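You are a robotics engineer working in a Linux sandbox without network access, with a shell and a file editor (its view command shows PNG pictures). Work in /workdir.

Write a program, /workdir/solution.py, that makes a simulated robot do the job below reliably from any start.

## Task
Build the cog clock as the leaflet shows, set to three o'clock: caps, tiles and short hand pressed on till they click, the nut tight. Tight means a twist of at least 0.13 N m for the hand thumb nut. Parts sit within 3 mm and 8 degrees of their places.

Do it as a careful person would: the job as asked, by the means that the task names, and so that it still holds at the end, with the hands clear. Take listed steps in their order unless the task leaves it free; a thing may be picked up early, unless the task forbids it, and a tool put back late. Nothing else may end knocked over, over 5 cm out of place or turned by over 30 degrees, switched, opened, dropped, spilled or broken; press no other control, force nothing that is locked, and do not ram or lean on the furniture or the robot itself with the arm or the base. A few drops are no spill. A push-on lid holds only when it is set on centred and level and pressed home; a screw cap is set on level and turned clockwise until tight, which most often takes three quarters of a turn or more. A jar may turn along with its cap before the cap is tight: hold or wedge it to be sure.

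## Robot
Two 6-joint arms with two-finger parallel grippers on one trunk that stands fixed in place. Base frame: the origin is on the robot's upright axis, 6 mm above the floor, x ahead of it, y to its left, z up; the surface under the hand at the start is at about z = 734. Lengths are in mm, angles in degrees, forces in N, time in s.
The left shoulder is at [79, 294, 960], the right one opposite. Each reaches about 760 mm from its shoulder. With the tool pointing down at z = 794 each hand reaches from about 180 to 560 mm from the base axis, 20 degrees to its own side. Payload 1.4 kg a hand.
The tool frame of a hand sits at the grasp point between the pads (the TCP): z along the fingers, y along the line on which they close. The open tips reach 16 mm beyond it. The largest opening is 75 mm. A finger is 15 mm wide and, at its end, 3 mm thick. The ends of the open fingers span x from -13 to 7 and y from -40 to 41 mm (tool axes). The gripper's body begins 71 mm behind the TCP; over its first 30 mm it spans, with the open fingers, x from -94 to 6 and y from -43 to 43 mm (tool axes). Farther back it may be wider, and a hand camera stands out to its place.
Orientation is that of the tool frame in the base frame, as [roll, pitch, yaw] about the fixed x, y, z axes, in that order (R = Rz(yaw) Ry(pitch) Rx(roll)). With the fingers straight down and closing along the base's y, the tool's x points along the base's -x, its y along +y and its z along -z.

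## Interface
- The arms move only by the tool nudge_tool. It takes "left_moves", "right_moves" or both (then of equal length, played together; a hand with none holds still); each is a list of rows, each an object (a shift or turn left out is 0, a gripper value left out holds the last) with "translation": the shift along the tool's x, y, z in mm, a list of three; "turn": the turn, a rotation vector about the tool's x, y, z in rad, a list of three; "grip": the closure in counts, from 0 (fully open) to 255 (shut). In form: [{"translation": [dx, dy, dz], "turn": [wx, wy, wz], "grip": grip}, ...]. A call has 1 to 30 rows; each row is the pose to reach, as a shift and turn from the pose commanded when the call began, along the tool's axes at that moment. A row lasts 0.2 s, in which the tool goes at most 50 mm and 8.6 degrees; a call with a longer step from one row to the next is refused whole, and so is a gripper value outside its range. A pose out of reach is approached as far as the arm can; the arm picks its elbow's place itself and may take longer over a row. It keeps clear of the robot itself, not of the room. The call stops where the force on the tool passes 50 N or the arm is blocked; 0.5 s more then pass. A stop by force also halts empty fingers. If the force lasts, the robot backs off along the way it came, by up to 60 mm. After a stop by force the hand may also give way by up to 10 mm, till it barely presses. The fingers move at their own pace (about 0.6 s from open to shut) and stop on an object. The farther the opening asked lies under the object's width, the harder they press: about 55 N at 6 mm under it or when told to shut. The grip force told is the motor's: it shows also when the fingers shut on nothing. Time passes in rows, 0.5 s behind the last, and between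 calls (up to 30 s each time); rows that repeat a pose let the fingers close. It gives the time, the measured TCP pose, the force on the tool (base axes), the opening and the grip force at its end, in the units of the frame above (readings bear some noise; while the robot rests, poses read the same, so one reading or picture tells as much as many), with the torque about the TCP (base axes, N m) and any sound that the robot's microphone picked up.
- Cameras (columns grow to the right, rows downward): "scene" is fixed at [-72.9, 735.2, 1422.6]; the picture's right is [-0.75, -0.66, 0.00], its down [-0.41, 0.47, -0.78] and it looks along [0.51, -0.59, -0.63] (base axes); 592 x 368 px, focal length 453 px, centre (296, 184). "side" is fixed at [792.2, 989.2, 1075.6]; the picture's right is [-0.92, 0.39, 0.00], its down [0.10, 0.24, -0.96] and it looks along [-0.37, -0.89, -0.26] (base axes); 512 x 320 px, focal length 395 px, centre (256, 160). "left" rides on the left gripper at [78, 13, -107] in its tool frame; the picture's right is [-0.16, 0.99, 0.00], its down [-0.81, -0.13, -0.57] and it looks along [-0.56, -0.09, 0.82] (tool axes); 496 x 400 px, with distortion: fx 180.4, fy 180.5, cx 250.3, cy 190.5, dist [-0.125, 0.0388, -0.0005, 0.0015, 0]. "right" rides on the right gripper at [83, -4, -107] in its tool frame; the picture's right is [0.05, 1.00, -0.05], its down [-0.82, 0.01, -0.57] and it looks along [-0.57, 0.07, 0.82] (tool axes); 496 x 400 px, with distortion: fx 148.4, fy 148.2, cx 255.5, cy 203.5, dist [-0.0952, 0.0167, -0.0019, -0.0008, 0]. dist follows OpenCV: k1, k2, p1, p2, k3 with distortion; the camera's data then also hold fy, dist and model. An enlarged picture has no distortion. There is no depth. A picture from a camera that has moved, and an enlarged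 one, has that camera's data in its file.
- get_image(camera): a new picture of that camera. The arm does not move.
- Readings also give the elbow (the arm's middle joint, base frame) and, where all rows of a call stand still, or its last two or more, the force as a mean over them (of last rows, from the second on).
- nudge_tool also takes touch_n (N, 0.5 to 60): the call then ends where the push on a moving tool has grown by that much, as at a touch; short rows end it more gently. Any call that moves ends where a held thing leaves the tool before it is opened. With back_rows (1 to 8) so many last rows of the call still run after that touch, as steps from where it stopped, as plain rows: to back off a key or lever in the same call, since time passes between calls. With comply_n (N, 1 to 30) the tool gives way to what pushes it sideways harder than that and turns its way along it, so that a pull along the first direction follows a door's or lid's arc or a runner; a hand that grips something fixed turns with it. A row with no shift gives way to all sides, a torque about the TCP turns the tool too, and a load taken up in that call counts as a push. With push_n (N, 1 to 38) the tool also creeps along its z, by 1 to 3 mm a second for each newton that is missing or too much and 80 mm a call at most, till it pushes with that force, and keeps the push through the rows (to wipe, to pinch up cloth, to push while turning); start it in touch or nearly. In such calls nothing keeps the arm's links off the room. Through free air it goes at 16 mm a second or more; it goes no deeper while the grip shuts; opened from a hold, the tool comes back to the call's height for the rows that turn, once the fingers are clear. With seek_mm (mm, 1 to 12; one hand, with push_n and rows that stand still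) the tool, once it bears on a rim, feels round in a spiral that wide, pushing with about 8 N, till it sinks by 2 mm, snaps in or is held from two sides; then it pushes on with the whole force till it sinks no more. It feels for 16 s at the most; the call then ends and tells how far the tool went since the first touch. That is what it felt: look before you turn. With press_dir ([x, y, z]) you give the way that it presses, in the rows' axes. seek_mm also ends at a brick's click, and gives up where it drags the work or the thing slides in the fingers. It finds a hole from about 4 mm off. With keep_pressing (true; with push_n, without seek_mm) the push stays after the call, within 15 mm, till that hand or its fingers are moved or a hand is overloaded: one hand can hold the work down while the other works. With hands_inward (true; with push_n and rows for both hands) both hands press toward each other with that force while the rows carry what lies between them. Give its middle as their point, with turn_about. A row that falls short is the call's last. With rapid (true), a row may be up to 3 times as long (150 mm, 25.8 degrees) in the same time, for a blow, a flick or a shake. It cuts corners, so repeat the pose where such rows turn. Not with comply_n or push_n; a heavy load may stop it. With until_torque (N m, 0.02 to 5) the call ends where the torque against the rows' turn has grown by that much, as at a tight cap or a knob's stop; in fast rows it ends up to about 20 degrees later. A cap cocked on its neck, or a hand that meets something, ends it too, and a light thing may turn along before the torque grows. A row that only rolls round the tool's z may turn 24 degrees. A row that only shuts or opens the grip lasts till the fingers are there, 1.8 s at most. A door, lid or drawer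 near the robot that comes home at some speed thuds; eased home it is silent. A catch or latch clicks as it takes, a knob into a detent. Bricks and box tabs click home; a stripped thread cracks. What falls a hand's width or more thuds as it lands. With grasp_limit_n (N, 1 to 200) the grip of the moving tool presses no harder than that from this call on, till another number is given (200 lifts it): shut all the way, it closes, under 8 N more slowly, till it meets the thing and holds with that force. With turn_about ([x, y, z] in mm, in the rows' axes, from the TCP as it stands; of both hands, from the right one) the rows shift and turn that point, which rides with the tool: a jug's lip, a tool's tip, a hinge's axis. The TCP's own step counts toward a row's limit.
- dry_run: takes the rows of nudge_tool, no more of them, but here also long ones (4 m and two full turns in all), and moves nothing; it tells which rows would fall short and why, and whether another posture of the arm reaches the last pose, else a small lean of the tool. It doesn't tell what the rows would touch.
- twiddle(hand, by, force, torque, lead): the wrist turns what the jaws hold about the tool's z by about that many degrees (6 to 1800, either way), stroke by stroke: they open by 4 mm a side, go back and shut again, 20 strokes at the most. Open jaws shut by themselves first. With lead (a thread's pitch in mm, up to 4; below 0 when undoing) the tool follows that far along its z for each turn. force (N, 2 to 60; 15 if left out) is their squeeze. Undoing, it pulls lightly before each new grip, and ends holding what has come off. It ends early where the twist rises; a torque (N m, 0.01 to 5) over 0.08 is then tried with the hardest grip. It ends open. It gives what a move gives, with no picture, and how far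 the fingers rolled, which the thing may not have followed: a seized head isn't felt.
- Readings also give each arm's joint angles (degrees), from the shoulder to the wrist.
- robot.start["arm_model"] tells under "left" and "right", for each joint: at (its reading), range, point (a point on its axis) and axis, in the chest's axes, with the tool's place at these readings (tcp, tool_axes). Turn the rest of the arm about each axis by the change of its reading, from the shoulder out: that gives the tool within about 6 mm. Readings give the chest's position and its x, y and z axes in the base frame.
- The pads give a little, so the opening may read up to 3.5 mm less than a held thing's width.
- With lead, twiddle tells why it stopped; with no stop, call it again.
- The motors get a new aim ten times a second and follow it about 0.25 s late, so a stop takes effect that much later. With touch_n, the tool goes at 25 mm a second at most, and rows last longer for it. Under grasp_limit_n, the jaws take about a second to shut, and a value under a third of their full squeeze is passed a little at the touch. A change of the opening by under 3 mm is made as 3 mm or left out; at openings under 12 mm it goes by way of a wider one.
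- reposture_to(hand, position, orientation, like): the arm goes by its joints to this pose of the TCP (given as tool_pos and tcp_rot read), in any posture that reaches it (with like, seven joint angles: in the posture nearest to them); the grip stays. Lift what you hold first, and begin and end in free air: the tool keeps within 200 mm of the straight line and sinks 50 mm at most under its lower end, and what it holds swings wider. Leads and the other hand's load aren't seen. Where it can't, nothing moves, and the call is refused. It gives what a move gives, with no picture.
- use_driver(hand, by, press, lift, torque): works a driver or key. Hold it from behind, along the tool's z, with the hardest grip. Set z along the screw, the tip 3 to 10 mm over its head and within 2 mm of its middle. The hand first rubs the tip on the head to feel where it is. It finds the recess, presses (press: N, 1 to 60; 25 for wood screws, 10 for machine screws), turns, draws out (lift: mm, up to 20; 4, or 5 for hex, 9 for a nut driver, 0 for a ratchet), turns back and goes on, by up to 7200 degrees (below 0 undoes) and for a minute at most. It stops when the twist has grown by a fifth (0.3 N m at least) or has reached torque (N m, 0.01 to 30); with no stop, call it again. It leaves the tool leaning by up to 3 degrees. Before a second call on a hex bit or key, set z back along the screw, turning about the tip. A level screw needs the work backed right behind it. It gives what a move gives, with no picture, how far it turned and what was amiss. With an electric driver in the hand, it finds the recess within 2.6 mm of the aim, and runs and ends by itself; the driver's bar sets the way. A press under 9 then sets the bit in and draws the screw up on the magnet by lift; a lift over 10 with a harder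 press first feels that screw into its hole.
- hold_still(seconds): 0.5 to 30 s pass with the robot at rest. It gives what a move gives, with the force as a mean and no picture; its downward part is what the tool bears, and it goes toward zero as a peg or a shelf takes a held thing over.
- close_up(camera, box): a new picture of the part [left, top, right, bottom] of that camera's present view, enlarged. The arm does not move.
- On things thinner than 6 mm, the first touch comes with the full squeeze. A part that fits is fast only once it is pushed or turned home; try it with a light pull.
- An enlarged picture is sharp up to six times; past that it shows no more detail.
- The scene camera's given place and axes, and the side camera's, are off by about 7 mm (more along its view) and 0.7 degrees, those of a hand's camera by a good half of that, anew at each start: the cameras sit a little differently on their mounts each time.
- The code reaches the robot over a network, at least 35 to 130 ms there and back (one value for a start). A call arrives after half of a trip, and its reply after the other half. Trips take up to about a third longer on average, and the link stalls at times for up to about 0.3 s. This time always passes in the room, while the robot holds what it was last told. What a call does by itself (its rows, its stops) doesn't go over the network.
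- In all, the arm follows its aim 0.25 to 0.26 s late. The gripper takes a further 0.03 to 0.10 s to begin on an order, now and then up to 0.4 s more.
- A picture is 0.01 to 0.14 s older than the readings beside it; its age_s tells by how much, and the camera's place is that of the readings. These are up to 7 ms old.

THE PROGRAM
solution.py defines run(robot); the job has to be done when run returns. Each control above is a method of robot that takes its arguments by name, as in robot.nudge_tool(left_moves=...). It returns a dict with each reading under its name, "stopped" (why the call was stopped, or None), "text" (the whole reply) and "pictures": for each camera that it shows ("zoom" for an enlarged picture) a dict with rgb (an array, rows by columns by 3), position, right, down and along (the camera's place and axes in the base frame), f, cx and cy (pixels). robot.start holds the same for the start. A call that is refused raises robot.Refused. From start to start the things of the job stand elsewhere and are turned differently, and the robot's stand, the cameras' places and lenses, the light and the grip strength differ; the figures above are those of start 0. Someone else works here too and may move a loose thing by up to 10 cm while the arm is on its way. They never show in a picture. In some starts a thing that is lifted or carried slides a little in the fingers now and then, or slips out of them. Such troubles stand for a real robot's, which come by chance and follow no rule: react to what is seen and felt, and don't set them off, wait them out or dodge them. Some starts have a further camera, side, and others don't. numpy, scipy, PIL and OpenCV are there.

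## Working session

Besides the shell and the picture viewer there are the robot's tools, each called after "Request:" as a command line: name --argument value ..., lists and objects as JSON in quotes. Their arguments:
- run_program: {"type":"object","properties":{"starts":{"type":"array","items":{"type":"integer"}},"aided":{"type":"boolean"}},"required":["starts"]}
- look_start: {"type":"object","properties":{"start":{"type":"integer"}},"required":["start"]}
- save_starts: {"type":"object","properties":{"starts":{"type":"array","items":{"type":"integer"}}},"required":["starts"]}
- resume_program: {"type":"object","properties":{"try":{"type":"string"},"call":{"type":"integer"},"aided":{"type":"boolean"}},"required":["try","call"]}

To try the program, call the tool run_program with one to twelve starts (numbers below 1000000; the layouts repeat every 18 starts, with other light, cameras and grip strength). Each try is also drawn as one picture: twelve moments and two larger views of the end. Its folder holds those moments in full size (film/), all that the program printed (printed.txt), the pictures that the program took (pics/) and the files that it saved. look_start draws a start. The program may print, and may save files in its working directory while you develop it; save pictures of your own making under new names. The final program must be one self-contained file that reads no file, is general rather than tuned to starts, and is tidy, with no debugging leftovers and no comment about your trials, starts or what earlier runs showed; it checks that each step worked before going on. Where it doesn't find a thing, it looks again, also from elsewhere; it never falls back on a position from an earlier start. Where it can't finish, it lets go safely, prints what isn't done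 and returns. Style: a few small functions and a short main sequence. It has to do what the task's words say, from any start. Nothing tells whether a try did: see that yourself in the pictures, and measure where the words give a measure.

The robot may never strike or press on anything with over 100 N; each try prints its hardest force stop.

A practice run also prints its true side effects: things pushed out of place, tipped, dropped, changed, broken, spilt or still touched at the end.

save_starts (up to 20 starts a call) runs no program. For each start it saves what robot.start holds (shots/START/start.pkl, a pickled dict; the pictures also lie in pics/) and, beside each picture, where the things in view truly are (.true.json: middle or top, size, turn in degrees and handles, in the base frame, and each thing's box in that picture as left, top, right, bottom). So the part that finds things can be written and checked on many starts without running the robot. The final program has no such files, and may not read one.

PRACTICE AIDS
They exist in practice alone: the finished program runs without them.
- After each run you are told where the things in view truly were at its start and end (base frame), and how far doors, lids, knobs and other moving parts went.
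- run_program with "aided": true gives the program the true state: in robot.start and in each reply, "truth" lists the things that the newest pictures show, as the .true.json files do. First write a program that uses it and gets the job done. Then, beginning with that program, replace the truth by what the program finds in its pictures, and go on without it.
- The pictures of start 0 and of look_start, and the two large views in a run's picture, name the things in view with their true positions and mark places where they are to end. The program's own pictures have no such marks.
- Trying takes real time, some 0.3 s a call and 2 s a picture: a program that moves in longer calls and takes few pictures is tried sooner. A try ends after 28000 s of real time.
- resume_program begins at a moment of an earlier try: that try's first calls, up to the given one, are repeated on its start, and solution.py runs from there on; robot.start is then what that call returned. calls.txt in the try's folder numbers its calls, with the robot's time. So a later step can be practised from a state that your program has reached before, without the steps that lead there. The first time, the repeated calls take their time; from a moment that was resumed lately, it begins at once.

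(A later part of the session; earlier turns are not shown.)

Request:
run_program --starts '[126,144,162,115,118,120,121,123,124,128,134,140]'

```text
start 126: the program ran to its end; ended at 1261 s after 902 calls; force stops 0; side effects: none; picture: runs/063_start126/film.png
truly, at the start (base frame, mm): copper cog wheel middle [356.0, 362.0, 751.0], turned 98.0 degrees; silver cog wheel middle [398.0, 511.0, 751.0], turned 24.0 degrees; teal cog wheel middle [601.0, 396.0, 751.0], turned 64.0 degrees; gold cog wheel middle [353.0, 183.0, 751.0], turned -18.0 degrees; red cog wheel middle [336.0, 463.0, 751.0], turned 99.0 degrees; blue cog wheel middle [609.0, 528.0, 751.0], turned -113.0 degrees; long clock hand middle [700.0, 146.0, 738.0], turned -111.0 degrees; arbor cap middle [568.0, -163.0, 751.0], turned 42.0 degrees; arbor cap middle [373.0, -29.0, 751.0], turned -169.0 degrees; arbor cap middle [450.0, -207.0, 751.0], turned -81.0 degrees; number twelve tile middle [516.0, 4.0, 750.0], turned -74.0 degrees; number three tile middle [380.0, -74.0, 750.0], turned 6.0 degrees; number six tile middle [344.0, 67.0, 739.0], turned -88.0 degrees; number nine tile middle [533.0, -199.0, 750.0], turned 155.0 degrees; short clock hand middle [415.0, -123.0, 750.0], turned 162.0 degrees; hand thumb nut middle [531.0, -45.0, 750.0], turned -170.0 degrees
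truly, at the end (base frame, mm): copper cog wheel middle [526.0, 221.0, 780.0], turned 82.0 degrees; silver cog wheel middle [532.0, 135.0, 780.0], turned -20.0 degrees; teal cog wheel middle [455.0, 173.0, 780.0], turned 39.0 degrees; gold cog wheel middle [554.0, 179.0, 793.0], turned -8.0 degrees; red cog wheel middle [477.0, 217.0, 793.0], turned 46.0 degrees; blue cog wheel middle [483.0, 132.0, 793.0], turned -158.0 degrees; long clock hand middle [539.0, 178.0, 826.0], turned 2.0 degrees; arbor cap middle [554.0, 179.0, 805.0], turned 118.0 degrees; arbor cap middle [477.0, 218.0, 805.0], turned -137.0 degrees; arbor cap middle [482.0, 132.0, 805.0], turned -14.0 degrees; number twelve tile middle [601.0, 182.0, 778.0], turned -86.0 degrees; number three tile middle [510.0, 80.0, 778.0], turned -86.0 degrees; number six tile middle [407.0, 171.0, 778.0], turned -86.0 degrees; number nine tile middle [498.0, 273.0, 778.0], turned -87.0 degrees; short clock hand middle [506.0, 155.0, 817.0], turned -87.0 degrees; hand thumb nut middle [504.0, 176.0, 835.0], turned 175.0 degrees

start 144: the program ran to its end; ended at 1347 s after 894 calls; force stops 0; side effects: none; picture: runs/063_start144/film.png
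truly, at the start (base frame, mm): copper cog wheel middle [356.0, 362.0, 751.0], turned 98.0 degrees; silver cog wheel middle [398.0, 511.0, 751.0], turned 24.0 degrees; teal cog wheel middle [601.0, 396.0, 751.0], turned 64.0 degrees; gold cog wheel middle [353.0, 183.0, 751.0], turned -18.0 degrees; red cog wheel middle [336.0, 463.0, 751.0], turned 99.0 degrees; blue cog wheel middle [609.0, 528.0, 751.0], turned -113.0 degrees; long clock hand middle [700.0, 146.0, 738.0], turned -111.0 degrees; arbor cap middle [568.0, -163.0, 751.0], turned 42.0 degrees; arbor cap middle [373.0, -29.0, 751.0], turned -169.0 degrees; arbor cap middle [450.0, -207.0, 751.0], turned -81.0 degrees; number twelve tile middle [516.0, 4.0, 750.0], turned -74.0 degrees; number three tile middle [380.0, -74.0, 750.0], turned 6.0 degrees; number six tile middle [338.0, 62.0, 743.0], turned -102.0 degrees; number nine tile middle [533.0, -199.0, 750.0], turned 155.0 degrees; short clock hand middle [415.0, -123.0, 750.0], turned 162.0 degrees; hand thumb nut middle [531.0, -45.0, 750.0], turned -170.0 degrees
truly, at the end (base frame, mm): copper cog wheel middle [526.0, 221.0, 780.0], turned 81.0 degrees; silver cog wheel middle [531.0, 136.0, 780.0], turned -37.0 degrees; teal cog wheel middle [455.0, 175.0, 780.0], turned 48.0 degrees; gold cog wheel middle [553.0, 180.0, 793.0], turned -15.0 degrees; red cog wheel middle [477.0, 219.0, 793.0], turned 52.0 degrees; blue cog wheel middle [482.0, 133.0, 793.0], turned -159.0 degrees; long clock hand middle [539.0, 179.0, 826.0], turned 2.0 degrees; arbor cap middle [554.0, 180.0, 805.0], turned 118.0 degrees; arbor cap middle [477.0, 219.0, 805.0], turned -136.0 degrees; arbor cap middle [482.0, 133.0, 805.0], turned -19.0 degrees;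 number twelve tile middle [601.0, 183.0, 778.0], turned -87.0 degrees; number three tile middle [510.0, 80.0, 778.0], turned -87.0 degrees; number six tile middle [407.0, 172.0, 778.0], turned -87.0 degrees; number nine tile middle [499.0, 274.0, 778.0], turned -87.0 degrees; short clock hand middle [506.0, 156.0, 817.0], turned -86.0 degrees; hand thumb nut middle [504.0, 177.0, 835.0], turned 178.0 degrees

start 162: the program ran to its end; ended at 1274 s after 864 calls; force stops 0; side effects: none; picture: runs/063_start162/film.png
truly, at the start (base frame, mm): copper cog wheel middle [356.0, 362.0, 751.0], turned 98.0 degrees; silver cog wheel middle [398.0, 511.0, 751.0], turned 24.0 degrees; teal cog wheel middle [601.0, 396.0, 751.0], turned 64.0 degrees; gold cog wheel middle [353.0, 183.0, 751.0], turned -18.0 degrees; red cog wheel middle [336.0, 463.0, 751.0], turned 99.0 degrees; blue cog wheel middle [609.0, 528.0, 751.0], turned -113.0 degrees; long clock hand middle [700.0, 146.0, 738.0], turned -111.0 degrees; arbor cap middle [373.0, -29.0, 751.0], turned -169.0 degrees; arbor cap middle [450.0, -207.0, 751.0], turned -81.0 degrees; number twelve tile middle [516.0, 4.0, 750.0], turned -74.0 degrees; number three tile middle [380.0, -74.0, 750.0], turned 6.0 degrees; number six tile middle [347.0, 63.0, 744.0], turned -100.0 degrees; number nine tile middle [533.0, -199.0, 750.0], turned 155.0 degrees; short clock hand middle [415.0, -123.0, 750.0], turned 162.0 degrees; clock panel middle [515.0, 174.0, 791.0], turned -87.0 degrees; clock board middle [501.0, 173.0, 740.0], turned -87.0 degrees
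truly, at the end (base frame, mm): copper cog wheel middle [526.0, 221.0, 780.0], turned 75.0 degrees; silver cog wheel middle [531.0, 135.0, 780.0], turned -33.0 degrees; teal cog wheel middle [454.0, 174.0, 780.0], turned 39.0 degrees; gold cog wheel middle [553.0, 179.0, 793.0], turned -15.0 degrees; red cog wheel middle [477.0, 218.0, 793.0], turned 51.0 degrees; blue cog wheel middle [481.0, 132.0, 793.0], turned -159.0 degrees; long clock hand middle [538.0, 178.0, 826.0], turned 2.0 degrees; arbor cap middle [553.0, 179.0, 805.0], turned 101.0 degrees; arbor cap middle [477.0, 218.0, 805.0], turned -138.0 degrees; arbor cap middle [481.0, 133.0, 805.0], turned -40.0 degrees; number twelve tile middle [601.0, 181.0, 778.0], turned -87.0 degrees; number three tile middle [508.0, 80.0, 778.0], turned -88.0 degrees; number six tile middle [407.0, 172.0, 778.0], turned -87.0 degrees; number nine tile middle [499.0, 274.0, 778.0], turned -88.0 degrees; short clock hand middle [505.0, 155.0, 817.0], turned -87.0 degrees; hand thumb nut middle [504.0, 177.0, 835.0], turned 173.0 degrees

start 115: the program ran to its end; ended at 1064 s after 751 calls; force stops 0; side effects: none; picture: runs/063_start115/film.png
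truly, at the start (base frame, mm): copper cog wheel middle [235.0, 265.0, 761.0], turned -108.0 degrees; silver cog wheel middle [375.0, 286.0, 761.0], turned 164.0 degrees; teal cog wheel middle [442.0, 445.0, 761.0], turned -84.0 degrees; gold cog wheel middle [486.0, 293.0, 761.0], turned 132.0 degrees; red cog wheel middle [215.0, 358.0, 761.0], turned 94.0 degrees; blue cog wheel middle [336.0, 436.0, 761.0], turned 55.0 degrees; long clock hand middle [507.0, -121.0, 759.0], turned -140.0 degrees; arbor cap middle [414.0, -297.0, 750.0], turned 163.0 degrees; arbor cap middle [255.0, 13.0, 760.0], turned -59.0 degrees; arbor cap middle [258.0, -106.0, 750.0], turned 91.0 degrees; number twelve tile middle [296.0, -222.0, 760.0], turned 86.0 degrees; number three tile middle [431.0, -246.0, 760.0], turned -14.0 degrees; number six tile middle [319.0, -278.0, 760.0], turned 147.0 degrees; number nine tile middle [356.0, -135.0, 760.0], turned 156.0 degrees; short clock hand middle [297.0, -142.0, 759.0], turned -6.0 degrees; hand thumb nut middle [397.0, -127.0, 760.0], turned -145.0 degrees
truly, at the end (base frame, mm): copper cog wheel middle [423.0, 143.0, 788.0], turned -50.0 degrees; silver cog wheel middle [431.0, 61.0, 788.0], turned 132.0 degrees; teal cog wheel middle [356.0, 95.0, 788.0], turned -148.0 degrees; gold cog wheel middle [451.0, 105.0, 801.0], turned 108.0 degrees; red cog wheel middle [375.0, 138.0, 801.0], turned 150.0 degrees; blue cog wheel middle [384.0, 56.0, 801.0], turned -14.0 degrees; long clock hand middle [436.0, 103.0, 833.0], turned 4.0 degrees; arbor cap middle [383.0, 57.0, 812.0], turned -149.0 degrees; arbor cap middle [450.0, 105.0, 812.0], turned -11.0 degrees; arbor cap middle [375.0, 139.0, 812.0], turned -138.0 degrees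; number twelve tile middle [496.0, 109.0, 787.0], turned -84.0 degrees; number three tile middle [412.0, 7.0, 787.0], turned -84.0 degrees; number six tile middle [310.0, 91.0, 787.0], turned -85.0 degrees; number nine tile middle [394.0, 193.0, 787.0], turned -85.0 degrees; short clock hand middle [405.0, 79.0, 824.0], turned -84.0 degrees; hand thumb nut middle [403.0, 100.0, 841.0], turned 43.0 degrees

start 118: the program ran to its end; ended at 1119 s after 835 calls; force stops 0; side effects: none; picture: runs/063_start118/film.png
truly, at the start (base frame, mm): copper cog wheel middle [267.0, 153.0, 762.0], turned -8.0 degrees; silver cog wheel middle [331.0, 320.0, 766.0], turned 178.0 degrees; teal cog wheel middle [389.0, 267.0, 766.0], turned 89.0 degrees; gold cog wheel middle [432.0, 329.0, 766.0], turned -73.0 degrees; red cog wheel middle [506.0, 198.0, 766.0], turned 105.0 degrees; blue cog wheel middle [523.0, 336.0, 766.0], turned -96.0 degrees; long clock hand middle [597.0, -213.0, 754.0], turned -99.0 degrees; arbor cap middle [232.0, -203.0, 755.0], turned -140.0 degrees; arbor cap middle [237.0, -129.0, 755.0], turned 106.0 degrees; arbor cap middle [320.0, -377.0, 755.0], turned 142.0 degrees; number twelve tile middle [253.0, -234.0, 765.0], turned 25.0 degrees; number three tile middle [305.0, -302.0, 765.0], turned 152.0 degrees; number six tile middle [449.0, -179.0, 765.0], turned 169.0 degrees; number nine tile middle [268.0, -321.0, 765.0], turned -75.0 degrees; short clock hand middle [339.0, -234.0, 765.0], turned 164.0 degrees; hand thumb nut middle [481.0, -326.0, 765.0], turned -65.0 degrees
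truly, at the end (base frame, mm): copper cog wheel middle [452.0, 29.0, 793.0], turned 42.0 degrees; silver cog wheel middle [444.0, -52.0, 793.0], turned 138.0 degrees; teal cog wheel middle [379.0, -5.0, 793.0], turned 48.0 degrees; gold cog wheel middle [471.0, -14.0, 806.0], turned -114.0 degrees; red cog wheel middle [406.0, 34.0, 806.0], turned 84.0 degrees; blue cog wheel middle [398.0, -47.0, 806.0], turned -150.0 degrees; long clock hand middle [458.0, -13.0, 837.0], turned -7.0 degrees; arbor cap middle [406.0, 34.0, 817.0], turned -2.0 degrees; arbor cap middle [472.0, -14.0, 817.0], turned -123.0 degrees; arbor cap middle [397.0, -48.0, 817.0], turned -112.0 degrees; number twelve tile middle [517.0, -19.0, 792.0], turned -95.0 degrees; number three tile middle [416.0, -101.0, 792.0], turned -96.0 degrees; number six tile middle [333.0, 0.0, 792.0], turned -96.0 degrees; number nine tile middle [434.0, 82.0, 792.0], turned -96.0 degrees; short clock hand middle [423.0, -30.0, 829.0], turned -96.0 degrees; hand thumb nut middle [425.0, -9.0, 845.0], turned -176.0 degrees

start 120: the program ran to its end; ended at 1260 s after 890 calls; force stops 0; side effects: none; picture: runs/063_start120/film.png
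truly, at the start (base frame, mm): copper cog wheel middle [406.0, 201.0, 752.0], turned -10.0 degrees; silver cog wheel middle [542.0, 182.0, 752.0], turned -118.0 degrees; teal cog wheel middle [456.0, 295.0, 752.0], turned 85.0 degrees; gold cog wheel middle [458.0, 375.0, 752.0], turned 73.0 degrees; red cog wheel middle [545.0, 358.0, 752.0], turned -124.0 degrees; blue cog wheel middle [328.0, 232.0, 752.0], turned 159.0 degrees; long clock hand middle [505.0, -175.0, 750.0], turned -82.0 degrees; arbor cap middle [247.0, -304.0, 741.0], turned -86.0 degrees; arbor cap middle [298.0, -242.0, 751.0], turned 139.0 degrees; arbor cap middle [367.0, -300.0, 751.0], turned 31.0 degrees; number twelve tile middle [290.0, -153.0, 751.0], turned -47.0 degrees; number three tile middle [286.0, -321.0, 751.0], turned 68.0 degrees; number six tile middle [336.0, -199.0, 751.0], turned 46.0 degrees; number nine tile middle [299.0, -4.0, 751.0], turned -14.0 degrees; short clock hand middle [420.0, -191.0, 750.0], turned 102.0 degrees; hand thumb nut middle [421.0, -272.0, 751.0], turned -123.0 degrees
truly, at the end (base frame, mm): copper cog wheel middle [485.0, 63.0, 780.0], turned -30.0 degrees; silver cog wheel middle [477.0, -21.0, 780.0], turned -144.0 degrees; teal cog wheel middle [409.0, 29.0, 780.0], turned 48.0 degrees; gold cog wheel middle [505.0, 18.0, 793.0], turned 24.0 degrees; red cog wheel middle [438.0, 68.0, 793.0], turned -168.0 degrees; blue cog wheel middle [428.0, -16.0, 793.0], turned 138.0 degrees; long clock hand middle [491.0, 19.0, 825.0], turned -8.0 degrees; arbor cap middle [505.0, 18.0, 804.0], turned -62.0 degrees; arbor cap middle [428.0, -16.0, 804.0], turned 133.0 degrees; arbor cap middle [437.0, 68.0, 804.0], turned 72.0 degrees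; number twelve tile middle [551.0, 13.0, 778.0], turned -96.0 degrees; number three tile middle [447.0, -71.0, 778.0], turned -96.0 degrees; number six tile middle [362.0, 33.0, 778.0], turned -96.0 degrees; number nine tile middle [467.0, 118.0, 778.0], turned -95.0 degrees; short clock hand middle [455.0, 2.0, 816.0], turned -96.0 degrees; hand thumb nut middle [457.0, 23.0, 834.0], turned -19.0 degrees

start 121: the program ran to its end; ended at 1131 s after 825 calls; force stops 0; side effects: none; picture: runs/063_start121/film.png
truly, at the start (base frame, mm): copper cog wheel middle [287.0, 448.0, 751.0], turned 33.0 degrees; silver cog wheel middle [531.0, 463.0, 751.0], turned 126.0 degrees; teal cog wheel middle [453.0, 384.0, 751.0], turned 20.0 degrees; gold cog wheel middle [528.0, 394.0, 751.0], turned -102.0 degrees; red cog wheel middle [324.0, 351.0, 751.0], turned -16.0 degrees; blue cog wheel middle [471.0, 512.0, 751.0], turned 63.0 degrees; long clock hand middle [615.0, -81.0, 749.0], turned -107.0 degrees; arbor cap middle [502.0, -122.0, 751.0], turned 169.0 degrees; arbor cap middle [434.0, -189.0, 751.0], turned -107.0 degrees; arbor cap middle [333.0, -78.0, 751.0], turned 168.0 degrees; number twelve tile middle [339.0, -181.0, 750.0], turned 61.0 degrees; number three tile middle [372.0, -258.0, 740.0], turned -176.0 degrees; number six tile middle [287.0, 159.0, 740.0], turned -4.0 degrees; number nine tile middle [397.0, -34.0, 750.0], turned -103.0 degrees; short clock hand middle [493.0, -44.0, 750.0], turned -154.0 degrees; hand thumb nut middle [393.0, -71.0, 750.0], turned 125.0 degrees
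truly, at the end (base frame, mm): copper cog wheel middle [479.0, 229.0, 779.0], turned -19.0 degrees; silver cog wheel middle [486.0, 147.0, 779.0], turned 89.0 degrees; teal cog wheel middle [412.0, 182.0, 779.0], turned -19.0 degrees; gold cog wheel middle [506.0, 190.0, 791.0], turned -133.0 degrees; red cog wheel middle [432.0, 225.0, 791.0], turned -37.0 degrees; blue cog wheel middle [439.0, 143.0, 791.0], turned 5.0 degrees; long clock hand middle [493.0, 189.0, 823.0], turned 4.0 degrees; arbor cap middle [507.0, 190.0, 802.0], turned -116.0 degrees; arbor cap middle [439.0, 143.0, 802.0], turned -74.0 degrees; arbor cap middle [432.0, 225.0, 802.0], turned -140.0 degrees; number twelve tile middle [552.0, 194.0, 777.0], turned -85.0 degrees; number three tile middle [467.0, 93.0, 777.0], turned -86.0 degrees; number six tile middle [367.0, 178.0, 777.0], turned -85.0 degrees; number nine tile middle [452.0, 279.0, 777.0], turned -85.0 degrees; short clock hand middle [461.0, 165.0, 815.0], turned -85.0 degrees; hand thumb nut middle [459.0, 186.0, 831.0], turned 56.0 degrees

start 123: the program ran to its end; ended at 1184 s after 865 calls; force stops 0; side effects: none; picture: runs/063_start123/film.png
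truly, at the start (base frame, mm): copper cog wheel middle [355.0, 182.0, 754.0], turned 15.0 degrees; silver cog wheel middle [595.0, 427.0, 756.0], turned -59.0 degrees; teal cog wheel middle [530.0, 249.0, 756.0], turned -71.0 degrees; gold cog wheel middle [628.0, 326.0, 756.0], turned -127.0 degrees; red cog wheel middle [391.0, 403.0, 756.0], turned 114.0 degrees; blue cog wheel middle [474.0, 388.0, 756.0], turned 14.0 degrees; long clock hand middle [586.0, -322.0, 754.0], turned -44.0 degrees; arbor cap middle [506.0, -95.0, 756.0], turned -98.0 degrees; arbor cap middle [345.0, 62.0, 745.0], turned 84.0 degrees; number twelve tile middle [396.0, -58.0, 755.0], turned -69.0 degrees; number three tile middle [374.0, -286.0, 755.0], turned -3.0 degrees; number six tile middle [373.0, -197.0, 755.0], turned -135.0 degrees; number nine tile middle [414.0, -277.0, 755.0], turned -96.0 degrees; short clock hand middle [455.0, -214.0, 755.0], turned 52.0 degrees; hand thumb nut middle [371.0, -140.0, 755.0], turned -10.0 degrees; clock panel middle [529.0, 66.0, 795.0], turned -91.0 degrees
truly, at the end (base frame, mm): copper cog wheel middle [546.0, 107.0, 784.0], turned 105.0 degrees; silver cog wheel middle [544.0, 25.0, 784.0], turned -94.0 degrees; teal cog wheel middle [475.0, 68.0, 784.0], turned -93.0 degrees; gold cog wheel middle [569.0, 65.0, 796.0], turned -156.0 degrees; red cog wheel middle [499.0, 108.0, 796.0], turned 70.0 degrees; blue cog wheel middle [497.0, 26.0, 796.0], turned -31.0 degrees; long clock hand middle [554.0, 66.0, 827.0], turned -1.0 degrees; arbor cap middle [499.0, 108.0, 807.0], turned -76.0 degrees; arbor cap middle [569.0, 65.0, 807.0], turned 60.0 degrees; arbor cap middle [497.0, 27.0, 807.0], turned 164.0 degrees; number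 twelve tile middle [614.0, 64.0, 782.0], turned -91.0 degrees; number three tile middle [519.0, -26.0, 782.0], turned -91.0 degrees; number six tile middle [429.0, 69.0, 782.0], turned -92.0 degrees; number nine tile middle [524.0, 159.0, 782.0], turned -91.0 degrees; short clock hand middle [521.0, 46.0, 819.0], turned -92.0 degrees; hand thumb nut middle [522.0, 67.0, 836.0], turned 9.0 degrees

start 124: the program ran to its end; ended at 1199 s after 861 calls; force stops 0; side effects: none; picture: runs/063_start124/film.png
truly, at the start (base frame, mm): copper cog wheel middle [320.0, 219.0, 752.0], turned -25.0 degrees; silver cog wheel middle [536.0, 275.0, 752.0], turned 146.0 degrees; teal cog wheel middle [666.0, 394.0, 741.0], turned 127.0 degrees; gold cog wheel middle [289.0, 403.0, 751.0], turned -168.0 degrees; red cog wheel middle [302.0, 145.0, 752.0], turned 176.0 degrees; blue cog wheel middle [423.0, 362.0, 752.0], turned -76.0 degrees; long clock hand middle [606.0, -103.0, 750.0], turned 64.0 degrees; arbor cap middle [485.0, -176.0, 751.0], turned -154.0 degrees; arbor cap middle [310.0, -143.0, 751.0], turned -100.0 degrees; arbor cap middle [305.0, -48.0, 751.0], turned 1.0 degrees; number twelve tile middle [347.0, -339.0, 740.0], turned -53.0 degrees; number three tile middle [448.0, -114.0, 751.0], turned -109.0 degrees; number six tile middle [291.0, 29.0, 748.0], turned -32.0 degrees; number nine tile middle [421.0, -288.0, 751.0], turned -117.0 degrees; short clock hand middle [303.0, -209.0, 750.0], turned 100.0 degrees; hand thumb nut middle [374.0, -199.0, 751.0], turned -4.0 degrees
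truly, at the end (base frame, mm): copper cog wheel middle [478.0, 101.0, 780.0], turned -31.0 degrees; silver cog wheel middle [476.0, 16.0, 780.0], turned 114.0 degrees; teal cog wheel middle [403.0, 59.0, 780.0], turned 83.0 degrees; gold cog wheel middle [502.0, 58.0, 793.0], turned 84.0 degrees; red cog wheel middle [428.0, 101.0, 793.0], turned 179.0 degrees; blue cog wheel middle [427.0, 16.0, 793.0], turned -126.0 degrees; long clock hand middle [487.0, 57.0, 826.0], turned -2.0 degrees; arbor cap middle [428.0, 101.0, 805.0], turned -122.0 degrees; arbor cap middle [427.0, 16.0, 805.0], turned -85.0 degrees; arbor cap middle [502.0, 58.0, 805.0], turned 33.0 degrees; number twelve tile middle [549.0, 57.0, 779.0], turned -90.0 degrees; number three tile middle [452.0, -38.0, 779.0], turned -91.0 degrees; number six tile middle [356.0, 59.0, 779.0], turned -91.0 degrees; number nine tile middle [453.0, 155.0, 779.0], turned -90.0 degrees; short clock hand middle [452.0, 37.0, 817.0], turned -91.0 degrees; hand thumb nut middle [452.0, 58.0, 835.0], turned 110.0 degrees

start 128: the program ran to its end; ended at 1278 s after 1000 calls; force stops 0; side effects: none; picture: runs/063_start128/film.png
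truly, at the start (base frame, mm): copper cog wheel middle [353.0, 133.0, 746.0], turned -133.0 degrees; silver cog wheel middle [484.0, 184.0, 748.0], turned -42.0 degrees; teal cog wheel middle [669.0, 233.0, 748.0], turned 143.0 degrees; gold cog wheel middle [404.0, 323.0, 748.0], turned 48.0 degrees; red cog wheel middle [503.0, 276.0, 748.0], turned -160.0 degrees; blue cog wheel middle [581.0, 226.0, 748.0], turned -72.0 degrees; long clock hand middle [677.0, -288.0, 746.0], turned -104.0 degrees; arbor cap middle [449.0, -298.0, 747.0], turned 0.0 degrees; arbor cap middle [381.0, -110.0, 747.0], turned 69.0 degrees; number twelve tile middle [398.0, -287.0, 747.0], turned 51.0 degrees; number three tile middle [556.0, -414.0, 736.0], turned 116.0 degrees; number six tile middle [387.0, -161.0, 747.0], turned -32.0 degrees; number nine tile middle [385.0, -39.0, 747.0], turned 145.0 degrees; short clock hand middle [513.0, -244.0, 746.0], turned 91.0 degrees; hand thumb nut middle [508.0, -309.0, 747.0], turned 172.0 degrees; clock panel middle [545.0, -24.0, 787.0], turned -86.0 degrees
truly, at the end (base frame, mm): copper cog wheel middle [555.0, 9.0, 776.0], turned -34.0 degrees; silver cog wheel middle [558.0, -75.0, 776.0], turned -70.0 degrees; teal cog wheel middle [484.0, -36.0, 776.0], turned 111.0 degrees; gold cog wheel middle [580.0, -32.0, 788.0], turned 8.0 degrees; red cog wheel middle [507.0, 7.0, 788.0], turned 176.0 degrees; blue cog wheel middle [510.0, -77.0, 788.0], turned -100.0 degrees; long clock hand middle [566.0, -33.0, 820.0], turned 2.0 degrees; arbor cap middle [510.0, -77.0, 799.0], turned 27.0 degrees; arbor cap middle [506.0, 6.0, 799.0], turned -55.0 degrees; arbor cap middle [580.0, -32.0, 799.0], turned 65.0 degrees;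 number twelve tile middle [627.0, -30.0, 774.0], turned -87.0 degrees; number three tile middle [536.0, -129.0, 774.0], turned -88.0 degrees; number six tile middle [438.0, -38.0, 774.0], turned -87.0 degrees; number nine tile middle [528.0, 60.0, 774.0], turned -88.0 degrees; short clock hand middle [533.0, -55.0, 812.0], turned -88.0 degrees; hand thumb nut middle [532.0, -34.0, 829.0], turned -17.0 degrees

start 134: the program ran to its end; ended at 1392 s after 955 calls; force stops 0; side effects: none; picture: runs/063_start134/film.png
truly, at the start (base frame, mm): copper cog wheel middle [344.0, 132.0, 744.0], turned 7.0 degrees; silver cog wheel middle [574.0, 438.0, 748.0], turned 150.0 degrees; teal cog wheel middle [644.0, 266.0, 748.0], turned 64.0 degrees; gold cog wheel middle [502.0, 250.0, 748.0], turned -104.0 degrees; red cog wheel middle [382.0, 319.0, 748.0], turned -104.0 degrees; blue cog wheel middle [588.0, 371.0, 748.0], turned 142.0 degrees; long clock hand middle [677.0, -134.0, 749.0], turned -167.0 degrees; arbor cap middle [642.0, -235.0, 748.0], turned 170.0 degrees; arbor cap middle [390.0, -55.0, 748.0], turned -114.0 degrees; number twelve tile middle [443.0, -252.0, 747.0], turned 114.0 degrees; number three tile middle [551.0, -111.0, 747.0], turned 116.0 degrees; number six tile middle [592.0, -304.0, 741.0], turned 21.0 degrees; number nine tile middle [509.0, -146.0, 747.0], turned -6.0 degrees; short clock hand middle [379.0, -148.0, 747.0], turned 151.0 degrees; hand thumb nut middle [490.0, -203.0, 747.0], turned -37.0 degrees; clock panel middle [530.0, 81.0, 787.0], turned -84.0 degrees
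truly, at the end (base frame, mm): copper cog wheel middle [540.0, 124.0, 776.0], turned 84.0 degrees; silver cog wheel middle [549.0, 40.0, 776.0], turned 108.0 degrees; teal cog wheel middle [472.0, 74.0, 776.0], turned 48.0 degrees; gold cog wheel middle [568.0, 84.0, 789.0], turned -114.0 degrees; red cog wheel middle [492.0, 119.0, 789.0], turned -128.0 degrees; blue cog wheel middle [500.0, 36.0, 789.0], turned 102.0 degrees; long clock hand middle [554.0, 83.0, 821.0], turned 5.0 degrees; arbor cap middle [500.0, 35.0, 800.0], turned 171.0 degrees; arbor cap middle [492.0, 119.0, 800.0], turned -152.0 degrees; arbor cap middle [568.0, 84.0, 800.0], turned -95.0 degrees; number twelve tile middle [615.0, 89.0, 775.0], turned -85.0 degrees; number three tile middle [530.0, -15.0, 775.0], turned -84.0 degrees; number six tile middle [426.0, 70.0, 775.0], turned -84.0 degrees; number nine tile middle [511.0, 174.0, 775.0], turned -84.0 degrees; short clock hand middle [522.0, 58.0, 813.0], turned -84.0 degrees; hand thumb nut middle [520.0, 80.0, 830.0], turned 141.0 degrees

start 140: the program ran to its end; ended at 1321 s after 953 calls; force stops 0; side effects: none; picture: runs/063_start140/film.png
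truly, at the start (base frame, mm): copper cog wheel middle [516.0, 353.0, 765.0], turned -136.0 degrees; silver cog wheel middle [411.0, 388.0, 765.0], turned -19.0 degrees; teal cog wheel middle [705.0, 320.0, 761.0], turned -27.0 degrees; gold cog wheel middle [643.0, 397.0, 765.0], turned 110.0 degrees; red cog wheel middle [407.0, 295.0, 765.0], turned 173.0 degrees; blue cog wheel middle [532.0, 450.0, 765.0], turned 79.0 degrees; long clock hand middle [685.0, -57.0, 763.0], turned 44.0 degrees; arbor cap middle [364.0, -180.0, 755.0], turned -99.0 degrees; number twelve tile middle [429.0, -234.0, 764.0], turned -166.0 degrees; number three tile middle [435.0, -80.0, 764.0], turned -28.0 degrees; number six tile middle [419.0, -170.0, 764.0], turned -95.0 degrees; number nine tile middle [359.0, -245.0, 754.0], turned 92.0 degrees; short clock hand middle [364.0, -122.0, 764.0], turned 172.0 degrees; hand thumb nut middle [545.0, -67.0, 764.0], turned -179.0 degrees; clock panel middle [547.0, 125.0, 805.0], turned -90.0 degrees; clock board middle [532.0, 125.0, 754.0], turned -90.0 degrees
truly, at the end (base frame, mm): copper cog wheel middle [563.0, 167.0, 794.0], turned -158.0 degrees; silver cog wheel middle [560.0, 82.0, 794.0], turned -55.0 degrees; teal cog wheel middle [487.0, 127.0, 794.0], turned -50.0 degrees; gold cog wheel middle [586.0, 124.0, 807.0], turned 88.0 degrees; red cog wheel middle [513.0, 169.0, 807.0], turned 160.0 degrees; blue cog wheel middle [510.0, 83.0, 807.0], turned 34.0 degrees; long clock hand middle [571.0, 124.0, 840.0], turned -3.0 degrees; arbor cap middle [513.0, 169.0, 818.0], turned -63.0 degrees; arbor cap middle [586.0, 124.0, 818.0], turned -108.0 degrees; arbor cap middle [511.0, 83.0, 818.0], turned -49.0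 degrees; number twelve tile middle [633.0, 122.0, 792.0], turned -92.0 degrees; number three tile middle [534.0, 29.0, 792.0], turned -91.0 degrees; number six tile middle [440.0, 128.0, 792.0], turned -92.0 degrees; number nine tile middle [540.0, 222.0, 792.0], turned -92.0 degrees; short clock hand middle [536.0, 104.0, 831.0], turned -91.0 degrees; hand thumb nut middle [537.0, 125.0, 849.0], turned -73.0 degrees
```

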